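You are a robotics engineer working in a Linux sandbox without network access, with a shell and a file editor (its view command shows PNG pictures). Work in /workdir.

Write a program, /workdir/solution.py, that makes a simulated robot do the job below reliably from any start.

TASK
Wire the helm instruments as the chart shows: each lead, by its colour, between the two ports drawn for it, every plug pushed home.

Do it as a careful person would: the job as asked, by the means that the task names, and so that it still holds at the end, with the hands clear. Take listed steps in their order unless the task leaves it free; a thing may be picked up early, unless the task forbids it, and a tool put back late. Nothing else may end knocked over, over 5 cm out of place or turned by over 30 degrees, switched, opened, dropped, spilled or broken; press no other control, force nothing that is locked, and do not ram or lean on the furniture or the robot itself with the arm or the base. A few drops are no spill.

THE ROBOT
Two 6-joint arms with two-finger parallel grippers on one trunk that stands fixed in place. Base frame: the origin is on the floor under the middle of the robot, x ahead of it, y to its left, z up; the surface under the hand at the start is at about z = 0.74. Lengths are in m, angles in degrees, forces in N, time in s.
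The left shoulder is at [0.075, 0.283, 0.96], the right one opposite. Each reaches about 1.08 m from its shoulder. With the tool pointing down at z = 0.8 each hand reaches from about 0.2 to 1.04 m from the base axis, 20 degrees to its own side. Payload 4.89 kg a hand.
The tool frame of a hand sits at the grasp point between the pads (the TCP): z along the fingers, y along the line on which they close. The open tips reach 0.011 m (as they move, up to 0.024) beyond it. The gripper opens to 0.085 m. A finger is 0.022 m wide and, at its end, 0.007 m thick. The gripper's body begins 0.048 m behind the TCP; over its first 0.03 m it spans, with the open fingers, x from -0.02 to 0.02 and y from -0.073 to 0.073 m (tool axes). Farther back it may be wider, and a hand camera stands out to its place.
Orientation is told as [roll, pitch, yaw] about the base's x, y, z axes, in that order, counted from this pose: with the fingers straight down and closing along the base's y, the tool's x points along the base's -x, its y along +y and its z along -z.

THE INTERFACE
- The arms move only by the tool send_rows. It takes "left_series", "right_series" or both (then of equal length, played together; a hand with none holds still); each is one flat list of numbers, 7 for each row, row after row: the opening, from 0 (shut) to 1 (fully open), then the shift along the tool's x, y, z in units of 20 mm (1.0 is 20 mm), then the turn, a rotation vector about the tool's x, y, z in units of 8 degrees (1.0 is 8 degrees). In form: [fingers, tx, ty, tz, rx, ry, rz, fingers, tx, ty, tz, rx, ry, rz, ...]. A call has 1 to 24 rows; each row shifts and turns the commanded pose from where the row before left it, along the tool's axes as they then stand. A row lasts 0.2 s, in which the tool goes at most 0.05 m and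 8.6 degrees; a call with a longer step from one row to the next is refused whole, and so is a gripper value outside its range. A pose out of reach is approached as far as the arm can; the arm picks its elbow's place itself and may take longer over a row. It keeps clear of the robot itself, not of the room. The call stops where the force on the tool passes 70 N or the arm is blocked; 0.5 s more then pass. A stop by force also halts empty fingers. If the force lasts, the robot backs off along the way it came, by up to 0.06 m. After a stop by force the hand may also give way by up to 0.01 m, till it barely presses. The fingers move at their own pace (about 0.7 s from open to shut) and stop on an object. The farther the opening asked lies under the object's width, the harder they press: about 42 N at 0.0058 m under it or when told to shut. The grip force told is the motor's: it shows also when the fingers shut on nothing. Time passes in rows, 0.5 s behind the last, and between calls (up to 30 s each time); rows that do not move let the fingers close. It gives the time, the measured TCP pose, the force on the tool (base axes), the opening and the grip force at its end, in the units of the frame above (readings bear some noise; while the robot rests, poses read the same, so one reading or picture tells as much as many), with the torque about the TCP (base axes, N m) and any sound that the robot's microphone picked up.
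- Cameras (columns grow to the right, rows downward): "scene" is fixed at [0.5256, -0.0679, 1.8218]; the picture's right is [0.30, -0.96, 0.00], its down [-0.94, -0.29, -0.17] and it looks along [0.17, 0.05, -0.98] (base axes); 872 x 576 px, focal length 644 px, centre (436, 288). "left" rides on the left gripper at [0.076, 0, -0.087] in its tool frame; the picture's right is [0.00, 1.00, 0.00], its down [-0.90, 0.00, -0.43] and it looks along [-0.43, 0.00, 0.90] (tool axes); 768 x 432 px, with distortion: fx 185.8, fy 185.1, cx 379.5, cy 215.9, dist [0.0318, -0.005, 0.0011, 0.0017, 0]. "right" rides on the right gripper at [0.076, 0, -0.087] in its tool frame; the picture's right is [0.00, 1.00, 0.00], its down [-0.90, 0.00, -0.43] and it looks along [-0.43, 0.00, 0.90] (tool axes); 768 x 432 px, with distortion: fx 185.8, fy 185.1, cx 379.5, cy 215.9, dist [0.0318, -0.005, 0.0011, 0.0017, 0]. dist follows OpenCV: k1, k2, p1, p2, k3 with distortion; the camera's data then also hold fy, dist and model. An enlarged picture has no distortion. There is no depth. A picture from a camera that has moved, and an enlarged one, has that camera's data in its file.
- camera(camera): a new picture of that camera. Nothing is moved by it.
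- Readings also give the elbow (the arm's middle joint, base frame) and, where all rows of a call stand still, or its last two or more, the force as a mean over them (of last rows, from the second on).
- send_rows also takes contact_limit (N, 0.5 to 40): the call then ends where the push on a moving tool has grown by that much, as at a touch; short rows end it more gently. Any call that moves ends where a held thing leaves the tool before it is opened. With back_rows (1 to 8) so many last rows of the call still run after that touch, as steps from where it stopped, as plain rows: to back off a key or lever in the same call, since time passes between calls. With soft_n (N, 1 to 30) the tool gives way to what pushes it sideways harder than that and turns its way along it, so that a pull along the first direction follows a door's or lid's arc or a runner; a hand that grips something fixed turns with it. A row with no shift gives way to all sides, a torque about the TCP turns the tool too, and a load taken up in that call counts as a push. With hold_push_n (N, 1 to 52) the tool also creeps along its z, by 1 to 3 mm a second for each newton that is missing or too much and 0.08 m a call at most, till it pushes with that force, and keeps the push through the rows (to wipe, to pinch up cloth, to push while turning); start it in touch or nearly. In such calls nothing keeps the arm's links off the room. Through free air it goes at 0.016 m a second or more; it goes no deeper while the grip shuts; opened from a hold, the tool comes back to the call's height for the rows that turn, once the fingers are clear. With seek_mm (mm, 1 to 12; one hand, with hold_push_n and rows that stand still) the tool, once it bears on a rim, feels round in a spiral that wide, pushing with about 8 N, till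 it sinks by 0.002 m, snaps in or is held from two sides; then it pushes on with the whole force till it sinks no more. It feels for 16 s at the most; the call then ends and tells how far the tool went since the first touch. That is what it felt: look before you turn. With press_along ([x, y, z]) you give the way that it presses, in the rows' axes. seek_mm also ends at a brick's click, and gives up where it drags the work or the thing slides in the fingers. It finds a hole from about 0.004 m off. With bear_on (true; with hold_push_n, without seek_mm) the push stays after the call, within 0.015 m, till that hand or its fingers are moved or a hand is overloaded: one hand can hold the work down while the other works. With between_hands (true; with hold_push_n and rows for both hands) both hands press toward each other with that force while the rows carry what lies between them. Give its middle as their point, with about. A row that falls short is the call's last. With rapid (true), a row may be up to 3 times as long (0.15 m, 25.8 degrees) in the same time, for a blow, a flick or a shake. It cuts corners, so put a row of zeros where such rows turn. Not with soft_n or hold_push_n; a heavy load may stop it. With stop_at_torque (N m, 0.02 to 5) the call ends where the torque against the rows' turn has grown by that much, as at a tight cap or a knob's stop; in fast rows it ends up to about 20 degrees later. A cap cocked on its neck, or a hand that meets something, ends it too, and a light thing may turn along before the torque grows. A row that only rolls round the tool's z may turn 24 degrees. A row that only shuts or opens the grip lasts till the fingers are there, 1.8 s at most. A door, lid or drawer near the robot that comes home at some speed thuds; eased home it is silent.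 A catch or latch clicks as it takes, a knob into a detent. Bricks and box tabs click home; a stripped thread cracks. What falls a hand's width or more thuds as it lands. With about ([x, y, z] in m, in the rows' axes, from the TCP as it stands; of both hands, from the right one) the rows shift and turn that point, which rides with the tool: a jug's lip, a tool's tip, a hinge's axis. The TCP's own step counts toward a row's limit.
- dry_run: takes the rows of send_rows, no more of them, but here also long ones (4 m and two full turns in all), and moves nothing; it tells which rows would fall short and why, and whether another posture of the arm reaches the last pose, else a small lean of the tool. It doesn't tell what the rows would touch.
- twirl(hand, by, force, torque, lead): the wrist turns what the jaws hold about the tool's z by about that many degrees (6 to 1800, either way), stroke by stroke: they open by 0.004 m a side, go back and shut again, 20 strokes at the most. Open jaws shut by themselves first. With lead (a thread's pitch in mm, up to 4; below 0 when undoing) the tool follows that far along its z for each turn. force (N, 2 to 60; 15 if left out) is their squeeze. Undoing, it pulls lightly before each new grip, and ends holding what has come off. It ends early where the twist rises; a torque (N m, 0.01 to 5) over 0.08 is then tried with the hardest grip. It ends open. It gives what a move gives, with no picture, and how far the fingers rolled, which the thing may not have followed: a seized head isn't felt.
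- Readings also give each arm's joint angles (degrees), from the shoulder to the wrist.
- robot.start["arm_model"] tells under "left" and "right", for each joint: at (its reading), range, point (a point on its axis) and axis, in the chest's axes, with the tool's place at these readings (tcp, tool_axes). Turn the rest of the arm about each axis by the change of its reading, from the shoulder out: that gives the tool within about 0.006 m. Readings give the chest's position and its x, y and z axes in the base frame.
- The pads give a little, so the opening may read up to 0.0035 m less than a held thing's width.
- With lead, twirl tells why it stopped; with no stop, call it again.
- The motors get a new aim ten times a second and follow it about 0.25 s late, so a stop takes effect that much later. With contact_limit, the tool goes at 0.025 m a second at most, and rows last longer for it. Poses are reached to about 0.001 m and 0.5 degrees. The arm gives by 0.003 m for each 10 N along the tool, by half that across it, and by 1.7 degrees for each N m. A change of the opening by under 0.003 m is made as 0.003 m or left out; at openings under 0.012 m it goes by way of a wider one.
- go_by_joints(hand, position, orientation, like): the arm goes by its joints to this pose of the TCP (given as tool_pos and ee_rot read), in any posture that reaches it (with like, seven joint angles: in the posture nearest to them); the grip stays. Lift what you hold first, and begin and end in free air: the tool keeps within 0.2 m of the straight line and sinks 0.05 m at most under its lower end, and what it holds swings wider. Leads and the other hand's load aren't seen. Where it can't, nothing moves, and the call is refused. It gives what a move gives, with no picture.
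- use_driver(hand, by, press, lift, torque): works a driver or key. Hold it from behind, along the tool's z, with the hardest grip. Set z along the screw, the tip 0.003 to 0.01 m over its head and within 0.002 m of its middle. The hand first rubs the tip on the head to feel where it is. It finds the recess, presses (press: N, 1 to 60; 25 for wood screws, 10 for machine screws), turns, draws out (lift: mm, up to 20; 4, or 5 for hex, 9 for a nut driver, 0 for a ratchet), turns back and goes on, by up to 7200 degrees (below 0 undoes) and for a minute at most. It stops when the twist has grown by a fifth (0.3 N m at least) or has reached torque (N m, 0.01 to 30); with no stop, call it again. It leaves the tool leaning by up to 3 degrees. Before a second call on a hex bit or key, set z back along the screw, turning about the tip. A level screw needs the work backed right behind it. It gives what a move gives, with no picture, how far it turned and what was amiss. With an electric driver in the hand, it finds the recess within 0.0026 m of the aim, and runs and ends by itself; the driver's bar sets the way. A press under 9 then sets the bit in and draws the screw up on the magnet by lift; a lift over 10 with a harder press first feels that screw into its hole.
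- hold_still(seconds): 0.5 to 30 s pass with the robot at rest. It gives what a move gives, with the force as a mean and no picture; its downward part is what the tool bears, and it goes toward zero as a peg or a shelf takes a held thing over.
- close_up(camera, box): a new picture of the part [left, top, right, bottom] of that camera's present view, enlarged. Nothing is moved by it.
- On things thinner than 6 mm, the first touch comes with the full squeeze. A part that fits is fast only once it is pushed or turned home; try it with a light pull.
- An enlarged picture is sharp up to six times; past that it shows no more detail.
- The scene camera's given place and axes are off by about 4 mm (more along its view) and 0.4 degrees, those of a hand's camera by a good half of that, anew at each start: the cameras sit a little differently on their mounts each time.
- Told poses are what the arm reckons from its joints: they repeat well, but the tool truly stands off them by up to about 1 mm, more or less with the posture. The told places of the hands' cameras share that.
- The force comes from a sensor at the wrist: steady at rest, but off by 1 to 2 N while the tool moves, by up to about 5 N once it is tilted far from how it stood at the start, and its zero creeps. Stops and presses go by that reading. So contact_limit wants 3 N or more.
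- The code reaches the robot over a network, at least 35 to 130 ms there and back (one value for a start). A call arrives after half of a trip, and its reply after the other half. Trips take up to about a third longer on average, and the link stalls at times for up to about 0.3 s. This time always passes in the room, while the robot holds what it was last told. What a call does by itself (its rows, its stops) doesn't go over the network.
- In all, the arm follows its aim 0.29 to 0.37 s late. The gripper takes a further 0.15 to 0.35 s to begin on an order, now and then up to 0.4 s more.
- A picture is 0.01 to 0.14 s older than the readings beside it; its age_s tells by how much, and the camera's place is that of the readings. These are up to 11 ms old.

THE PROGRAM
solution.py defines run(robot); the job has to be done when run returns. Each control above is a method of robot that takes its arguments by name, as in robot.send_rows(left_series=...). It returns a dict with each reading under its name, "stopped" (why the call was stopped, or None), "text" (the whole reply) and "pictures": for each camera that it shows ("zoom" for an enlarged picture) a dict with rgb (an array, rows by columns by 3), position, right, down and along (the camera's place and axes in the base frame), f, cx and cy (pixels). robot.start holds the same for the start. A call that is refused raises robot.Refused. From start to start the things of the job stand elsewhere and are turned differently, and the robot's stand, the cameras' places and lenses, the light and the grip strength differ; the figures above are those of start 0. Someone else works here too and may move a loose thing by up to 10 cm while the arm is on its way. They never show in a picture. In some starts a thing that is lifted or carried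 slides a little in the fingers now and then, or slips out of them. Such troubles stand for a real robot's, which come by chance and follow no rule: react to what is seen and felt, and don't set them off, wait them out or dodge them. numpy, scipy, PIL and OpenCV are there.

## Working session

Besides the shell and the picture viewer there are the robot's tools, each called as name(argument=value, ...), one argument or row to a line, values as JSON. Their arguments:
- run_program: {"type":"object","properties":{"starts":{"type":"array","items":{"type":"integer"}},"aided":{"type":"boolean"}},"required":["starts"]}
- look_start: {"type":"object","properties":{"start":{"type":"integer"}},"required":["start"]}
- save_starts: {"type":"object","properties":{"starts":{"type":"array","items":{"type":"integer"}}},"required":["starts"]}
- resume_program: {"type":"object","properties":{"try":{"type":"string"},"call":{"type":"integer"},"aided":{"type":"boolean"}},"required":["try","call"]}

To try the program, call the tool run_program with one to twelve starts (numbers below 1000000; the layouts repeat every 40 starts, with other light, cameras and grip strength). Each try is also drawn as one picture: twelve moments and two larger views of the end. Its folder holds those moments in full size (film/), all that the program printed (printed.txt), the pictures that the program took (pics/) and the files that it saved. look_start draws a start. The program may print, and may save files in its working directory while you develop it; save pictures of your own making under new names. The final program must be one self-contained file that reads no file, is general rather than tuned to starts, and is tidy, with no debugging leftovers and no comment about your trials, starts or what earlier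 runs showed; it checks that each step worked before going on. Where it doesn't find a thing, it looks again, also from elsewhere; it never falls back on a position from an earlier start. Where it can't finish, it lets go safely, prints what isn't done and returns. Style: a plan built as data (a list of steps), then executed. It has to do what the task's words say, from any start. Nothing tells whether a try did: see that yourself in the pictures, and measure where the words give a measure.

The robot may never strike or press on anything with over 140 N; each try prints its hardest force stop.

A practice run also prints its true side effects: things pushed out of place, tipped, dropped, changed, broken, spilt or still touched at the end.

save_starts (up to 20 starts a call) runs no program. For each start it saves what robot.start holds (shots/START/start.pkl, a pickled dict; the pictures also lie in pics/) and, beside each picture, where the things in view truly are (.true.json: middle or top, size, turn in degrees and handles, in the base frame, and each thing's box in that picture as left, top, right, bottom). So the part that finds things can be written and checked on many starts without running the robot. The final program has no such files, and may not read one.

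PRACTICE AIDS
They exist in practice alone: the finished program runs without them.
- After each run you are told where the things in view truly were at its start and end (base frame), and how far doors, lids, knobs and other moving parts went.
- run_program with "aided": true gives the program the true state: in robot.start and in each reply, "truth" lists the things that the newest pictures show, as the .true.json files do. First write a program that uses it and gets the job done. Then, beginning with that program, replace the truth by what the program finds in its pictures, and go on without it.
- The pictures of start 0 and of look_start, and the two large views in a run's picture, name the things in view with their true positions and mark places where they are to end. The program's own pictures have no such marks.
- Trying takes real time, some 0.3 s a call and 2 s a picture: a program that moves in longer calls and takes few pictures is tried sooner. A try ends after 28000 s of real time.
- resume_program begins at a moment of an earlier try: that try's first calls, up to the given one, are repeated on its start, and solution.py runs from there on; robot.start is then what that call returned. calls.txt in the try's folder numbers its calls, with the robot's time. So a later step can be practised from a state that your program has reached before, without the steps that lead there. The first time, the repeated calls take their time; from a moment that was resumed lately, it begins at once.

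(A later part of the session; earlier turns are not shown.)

View /workdir/tmp/a.png

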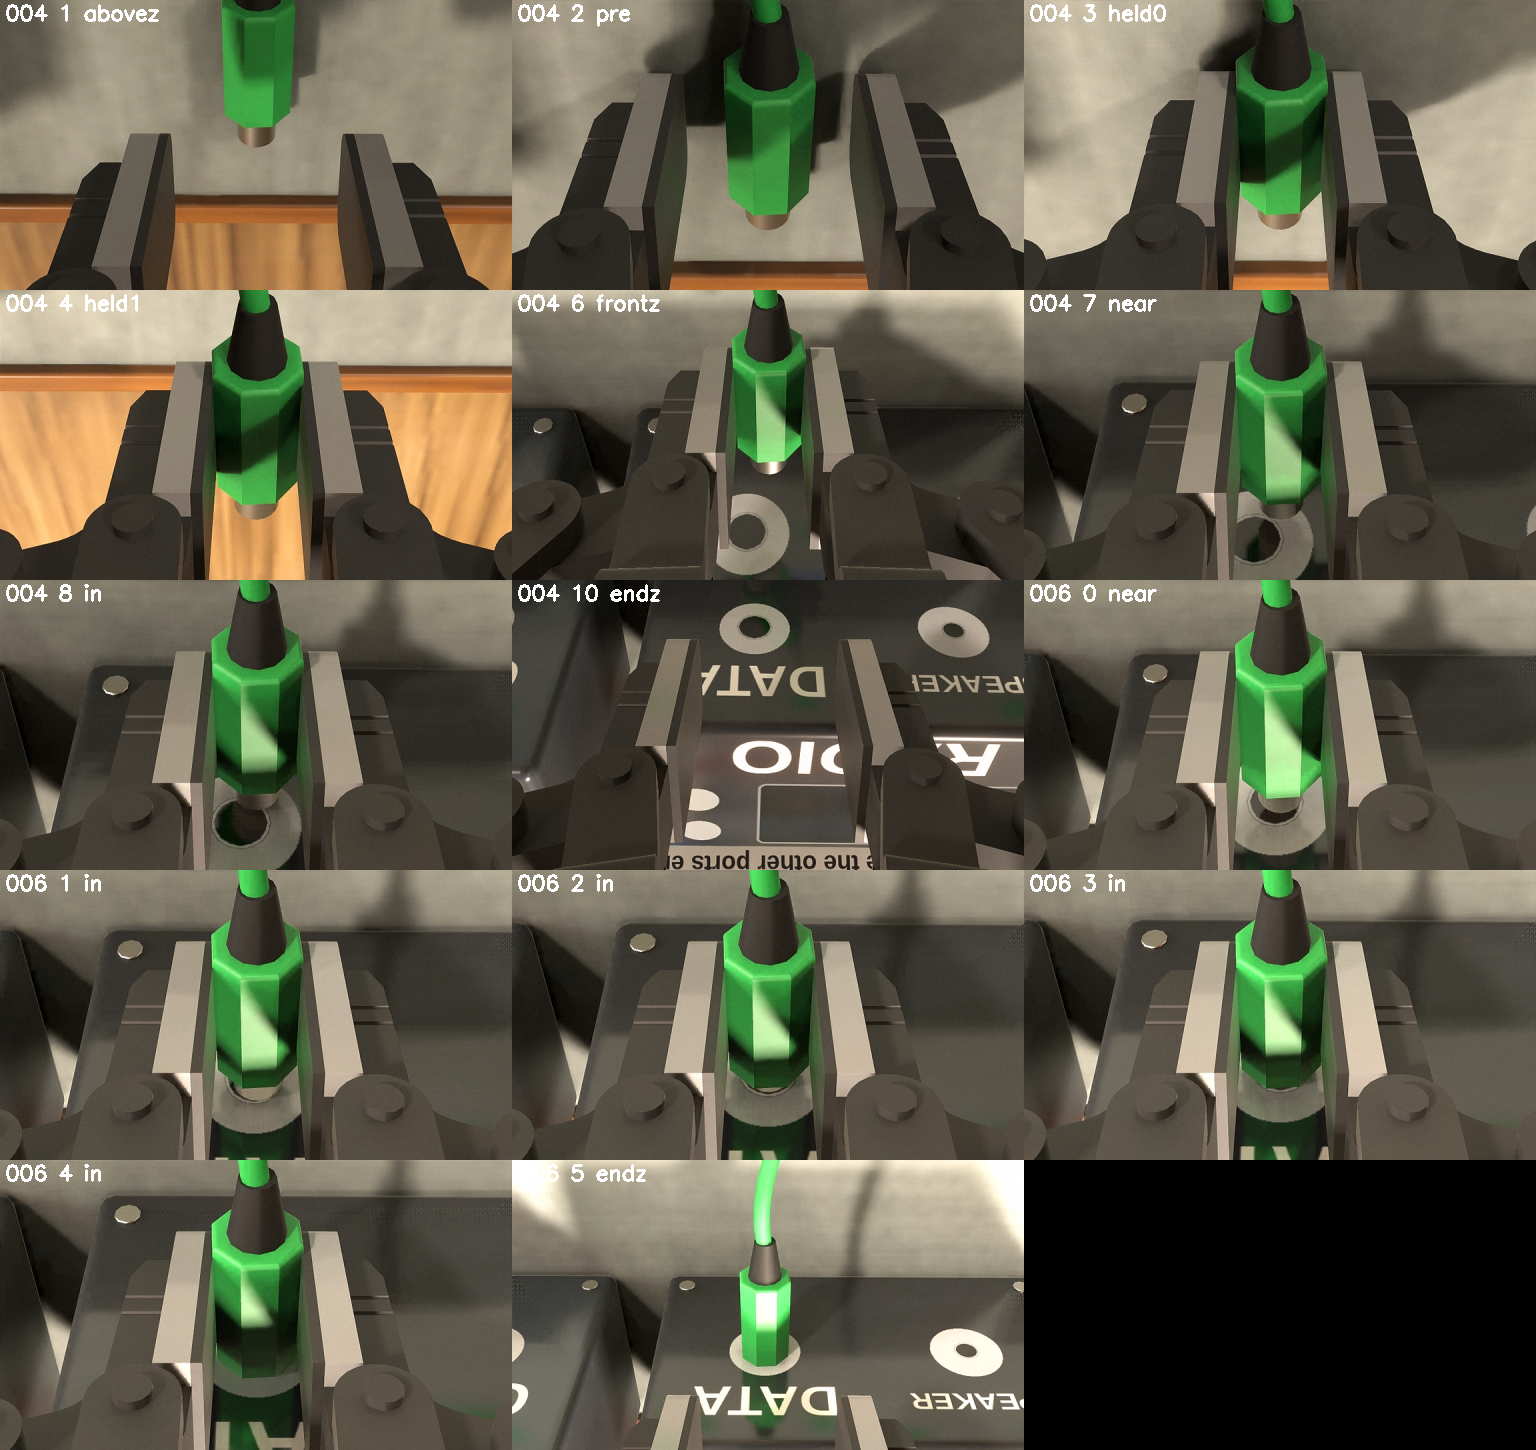

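```bash
cd /workdir && python3 - <<'E'
import pickle,numpy as np
s=pickle.load(open('shots/0/start.pkl','rb'))
print([k for k in s]); 
import pprint; pprint.pprint(s['arm_model']['left'],width=200)
print({k:v for k,v in s['pictures']['left'].items() if k!='rgb'})
for i in range(0,40,5):
    s=pickle.load(open(f'shots/{i}/start.pkl','rb')); print(s['chest position'],s['left_tool_pos'],s['left_ee_rot'],s['right_tool_pos'],s['right_ee_rot'],s['pictures']['left']['f'],s['pictures']['right']['f'])
P=np.array([pickle.load(open(f'shots/{i}/start.pkl','rb'))['left_tool_pos']+pickle.load(open(f'shots/{i}/start.pkl','rb'))['right_tool_pos'] for i in range(40)]); print(P.min(0),P.max(0))
E
cat runs/006_start0/printed.txt | cut -c1-330 | head -40; cat runs/005_start0/printed.txt | cut -c1-400| tail -12; grep -n "STOP" runs/00*/printed.txt | cut -c1-300
```

```text
['stopped', 'text', 'time_s', 'left_tool_pos', 'left_ee_rot', 'left_ft_force', 'left_wrist_torque', 'left_finger_gap', 'left_grip_force', 'left_joint angles', 'left_elbow', 'right_tool_pos', 'right_ee_rot', 'right_ft_force', 'right_wrist_torque', 'right_finger_gap', 'right_grip_force', 'right_joint angles', 'right_elbow', 'chest position', 'chest axes', 'pictures', 'arm_model']
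{'at': [-6.09, 1.19, 0.0, 93.03, 94.24, 89.99, -6.08],
 'axis': [[0.0, 0.0, -1.0], [-0.1061, 0.9944, 0.0], [0.0, 0.0, 0.0], [-0.1061, 0.9944, 0.0], [0.1061, -0.9944, 0.0], [0.9944, 0.1061, 0.0002], [-0.0003, 0.0001, 1.0]],
 'point': [[0.06, 0.42, 0.0], [0.0746, 0.2828, 0.0], [0.0746, 0.2828, 0.0], [0.0696, 0.414, 0.4249], [0.4583, 0.4555, 0.396], [0.4718, 0.3292, 0.396], [0.5712, 0.3398, 0.2961]],
 'range': [[-170.0, 170.0], [-95.0, 112.0], [0.0, 0.0], [2.0, 164.0], [-66.0, 273.0], [-170.0, 170.0], [-175.0, 175.0]],
 'slides': [False, False, False, False, False, False, False],
 'tcp': [0.5713, 0.3398, 0.154],
 'tool_axes': [[-1.0, -0.0002, -0.0003], [-0.0002, 1.0, -0.0001], [0.0003, -0.0001, -1.0]]}
{'position': array([0.4964, 0.3405, 1.2009]), 'right': array([ 1.e-04,  1.e+00, -3.e-04]), 'down': array([0.903 , 0.    , 0.4297]), 'along': array([ 4.297e-01, -3.000e-04, -9.030e-01]), 'f': 185.8, 'cx': 379.5, 'cy': 215.9, 'fy': 185.1, 'dist': array([ 0.0318, -0.005 ,  0.0011,  0.0017,  0.    ]), 'model': 'radial', 'age_s': 0.03}
[-0.0001, -0.0001, 0.96] [0.5711, 0.3399, 1.1143] [0.0, 0.0, 0.0] [0.5398, -0.1516, 1.1494] [0.0, 0.0, 0.0] 185.8 185.8
[0.0001, -0.0002, 0.96] [0.519, 0.2122, 1.1356] [0.0, 0.0, 0.0] [0.6108, -0.3371, 1.1324] [0.0, -0.1, 0.0] 185.8 185.8
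[0.0001, 0.0001, 0.96] [0.5007, 0.2524, 1.0973] [0.0, 0.0, 0.0] [0.5955, -0.2375, 1.137] [0.0, 0.0, 0.0] 185.8 185.8
[0.0, -0.0001, 0.9601] [0.5772, 0.2269, 1.0431] [0.0, 0.0, 0.0] [0.6012, -0.3197, 1.0758] [0.0, -0.1, -0.1] 185.8 185.8
[-0.0, -0.0001, 0.96] [0.5471, 0.2685, 1.0856] [0.0, 0.0, 0.0] [0.6168, -0.1978, 1.0436] [0.0, 0.0, 0.0] 185.8 185.8
[-0.0, 0.0001, 0.9599] [0.5358, 0.1654, 1.1288] [-0.1, 0.0, 0.0] [0.6129, -0.2419, 1.0627] [0.0, 0.0, 0.0] 185.8 185.8
[-0.0001, -0.0, 0.96] [0.6355, 0.4129, 1.0714] [0.0, 0.0, -0.1] [0.5357, -0.1655, 1.1255] [0.0, 0.0, 0.0] 185.8 185.8
[0.0, 0.0, 0.9599] [0.5487, 0.1136, 1.1182] [0.0, 0.0, -0.1] [0.5564, -0.313, 1.0871] [0.0, 0.0, -0.1] 185.8 185.8
[ 0.4864  0.1136  1.0431  0.4923 -0.4167  1.043 ] [ 0.6785  0.4431  1.1491  0.6743 -0.1295  1.1505]
shut t 5.8 [0.755, 0.342, 0.7785] [0.1, -15.0, 89.6] F [-0.2, 0.7, -0.2] T [-0.11, -0.06, 0.0] gap 0.0155 42.6 None []
near t 12.3 [0.8075, 0.1549, 0.817] [-0.1, -15.1, -0.4] F [-0.3, 1.3, 1.1] T [-0.22, 0.01, -0.02] gap 0.0155 41.6 None []
    {'name': 'green instrument plug', 'centre': [0.812, 0.155, 0.798], 'yaw': -88.0, 'tilt': 90, 'foot_top_z': [0.79, 0.807]}
    {'name': 'green instrument plug', 'centre': [0.744, -0.218, 0.76], 'yaw': 175.0, 'tilt': 90, 'foot_top_z': [0.749, 0.771]}
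in0 t 13.9 [0.8084, 0.155, 0.8172] [-0.1, -15.0, -0.4] F [-0.6, 1.1, 0.9] T [-0.17, -0.04, -0.03] gap 0.0155 42.0 None []
in1 t 15.3 [0.8096, 0.1545, 0.817] [-0.1, -15.0, -0.4] F [-0.6, 1.3, 0.4] T [-0.2, -0.09, -0.02] gap 0.0155 41.8 None []
in2 t 16.7 [0.8103, 0.1548, 0.8171] [-0.1, -15.0, -0.4] F [-0.7, 0.7, 0.4] T [-0.12, -0.11, -0.02] gap 0.0155 42.5 None []
in3 t 18.1 [0.812, 0.1547, 0.8168] [-0.1, -15.0, -0.4] F [-0.7, 1.0, 0.4] T [-0.16, -0.08, -0.02] gap 0.0155 41.8 None []
in4 t 19.5 [0.8123, 0.1548, 0.8168] [-0.2, -15.0, -0.5] F [-2.1, 0.3, 0.0] T [-0.23, -0.08, -0.07] gap 0.0155 42.0 None []
in5 t 20.9 [0.8125, 0.1548, 0.8166] [-0.2, -14.9, -0.5] F [-3.6, 0.2, 0.1] T [-0.23, -0.02, -0.07] gap 0.0155 42.1 None []
in6 t 22.3 [0.8135, 0.1543, 0.8161] [-0.1, -14.8, -0.5] F [-6.3, 0.6, 0.1] T [-0.19, -0.01, -0.04] gap 0.0155 41.8 None []
in7 t 23.9 [0.8136, 0.1543, 0.8161] [-0.2, -14.7, -0.5] F [-7.2, -0.3, -0.5] T [-0.21, 0.06, -0.06] gap 0.0155 41.6 None []
in8 t 25.3 [0.8148, 0.154, 0.8158] [-0.1, -14.6, -0.5] F [-7.3, 0.0, -0.2] T [-0.13, 0.1, 0.0] gap 0.0155 41.4 None []
in9 t 26.8 [0.8152, 0.1541, 0.8158] [-0.2, -14.6, -0.6] F [-8.3, -1.2, 0.1] T [-0.13, 0.13, -0.05] gap 0.0155 42.2 None []
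in10 t 28.2 [0.8166, 0.1539, 0.8159] [-0.2, -14.5, -0.6] F [-9.7, -0.9, -0.1] T [-0.17, 0.03, -0.06] gap 0.0155 42.0 None []
in11 t 29.8 [0.8169, 0.1539, 0.8159] [-0.2, -14.4, -0.6] F [-11.4, -1.6, 0.0] T [-0.15, 0.09, -0.06] gap 0.0155 41.5 None []
in12 t 31.2 [0.8171, 0.1539, 0.8161] [-0.1, -14.4, -0.5] F [-12.8, 0.2, 0.4] T [-0.09, 0.13, 0.0] gap 0.0155 42.1 None []
in13 t 32.6 [0.8178, 0.154, 0.8161] [-0.1, -14.2, -0.5] F [-14.4, 0.2, 0.4] T [-0.11, 0.3, 0.0] gap 0.0155 41.9 None []
in14 t 34.0 [0.818, 0.154, 0.8161] [-0.1, -14.2, -0.5] F [-16.1, 0.2, 0.6] T [-0.07, 0.26, 0.01] gap 0.0155 41.4 None []
in15 t 35.6 [0.8184, 0.1536, 0.8161] [-0.1, -14.1, -0.6] F [-18.4, 0.4, 0.5] T [-0.14, 0.31, -0.01] gap 0.0155 41.8 None []
in16 t 37.0 [0.8204, 0.1539, 0.8161] [-0.2, -14.3, -0.6] F [-17.5, -0.4, 1.8] T [-0.14, 0.22, -0.05] gap 0.0155 41.9 None []
in17 t 38.4 [0.8215, 0.1537, 0.8159] [-0.1, -14.2, -0.6] F [-17.3, 0.1, 0.8] T [-0.15, 0.26, -0.04] gap 0.0155 42.3 None ['heard: snap']
in18 t 39.8 [0.8227, 0.1538, 0.8159] [-0.1, -14.3, -0.5] F [-17.2, 0.4, 2.6] T [-0.16, 0.26, -0.04] gap 0.0155 42.0 None []
in19 t 41.2 [0.8231, 0.1538, 0.816] [-0.1, -14.2, -0.6] F [-18.5, 0.6, 1.3] T [-0.17, 0.26, -0.05] gap 0.0155 41.9 None []
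in20 t 42.6 [0.8231, 0.1538, 0.8159] [-0.1, -14.2, -0.6] F [-20.3, 1.0, 3.1] T [-0.19, 0.25, -0.05] gap 0.0155 42.0 None []
in21 t 44.0 [0.8231, 0.1538, 0.8158] [-0.1, -14.0, -0.5] F [-27.1, 2.2, 4.7] T [-0.13, 0.26, -0.02] gap 0.0155 41.8 None []
    {'name': 'green instrument plug', 'centre': [0.828, 0.154, 0.797], 'yaw': -99.0, 'tilt': 89, 'foot_top_z': [0.788, 0.806]}
    {'name': 'green instrument plug', 'centre': [0.745, -0.218, 0.76], 'yaw': 174.0, 'tilt': 90, 'foot_top_z': [0.749, 0.771]}
open t 46.9 [0.8231, 0.1539, 0.8158] [-0.1, -14.1, -0.6] F [-0.3, 0.8, 1.2] T [-0.15, 0.0, -0.01] gap 0.0304 0.1 None []
    {'name': 'green instrument plug', 'centre': [0.828, 0.154, 0.797], 'yaw': -98.0, 'tilt': 90, 'foot_top_z': [0.788, 0.806]}
    {'name': 'green instrument plug', 'centre': [0.745, -0.218, 0.76], 'yaw': 173.0, 'tilt': 90, 'foot_top_z': [0.749, 0.771]}
in4 t 19.5 [0.812, 0.1573, 0.8121] [0.2, -15.0, -0.8] F [-3.4, 0.6, 0.9] T [-0.18, 0.01, -0.03] gap 0.0155 41.6 None []
in5 t 20.9 [0.8121, 0.1571, 0.8121] [0.3, -14.8, -0.7] F [-7.6, 2.1, 1.7] T [-0.13, 0.09, 0.02] gap 0.0155 41.5 None []
in6 t 22.3 [0.8122, 0.1571, 0.8121] [0.3, -14.7, -0.7] F [-10.7, 2.2, 1.8] T [-0.14, 0.14, 0.02] gap 0.0155 41.0 None []
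in7 t 23.9 [0.8122, 0.157, 0.8121] [0.3, -14.6, -0.7] F [-14.2, 1.8, 2.0] T [-0.13, 0.14, 0.03] gap 0.0155 41.6 None []
in8 t 25.3 [0.8123, 0.157, 0.812] [0.2, -14.5, -0.7] F [-17.3, 1.7, 2.2] T [-0.16, 0.19, 0.03] gap 0.0155 41.6 None []
in9 t 26.7 [0.8124, 0.1568, 0.8121] [0.1, -14.1, -0.5] F [-21.5, 2.8, 3.0] T [-0.06, 0.22, 0.11] gap 0.0155 41.9 None []
in10 t 28.2 [0.8125, 0.1569, 0.8118] [0.1, -13.9, -0.5] F [-24.3, 2.9, 3.5] T [-0.12, 0.29, 0.11] gap 0.0155 42.1 None []
    {'name': 'green instrument plug', 'centre': [0.817, 0.157, 0.793], 'yaw': -104.0, 'tilt': 89, 'foot_top_z': [0.784, 0.802]}
    {'name': 'green instrument plug', 'centre': [0.745, -0.219, 0.76], 'yaw': 173.0, 'tilt': 90, 'foot_top_z': [0.749, 0.771]}
open t 30.8 [0.8124, 0.1569, 0.8107] [0.1, -13.8, -0.5] F [-0.5, 0.8, 0.6] T [-0.15, -0.06, 0.01] gap 0.0304 0.0 None []
    {'name': 'green instrument plug', 'centre': [0.816, 0.161, 0.76], 'yaw': -114.0, 'tilt': 90, 'foot_top_z': [0.751, 0.769]}
    {'name': 'green instrument plug', 'centre': [0.748, -0.219, 0.76], 'yaw': -5.0, 'tilt': 90, 'foot_top_z': [0.752, 0.768]}
runs/004_start0/printed.txt:4:STOP stopped in row 13 (left hand): the force on the tool changed by as much as was asked; the commanded pose now lies on the row's line, as far along as the tool got
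```

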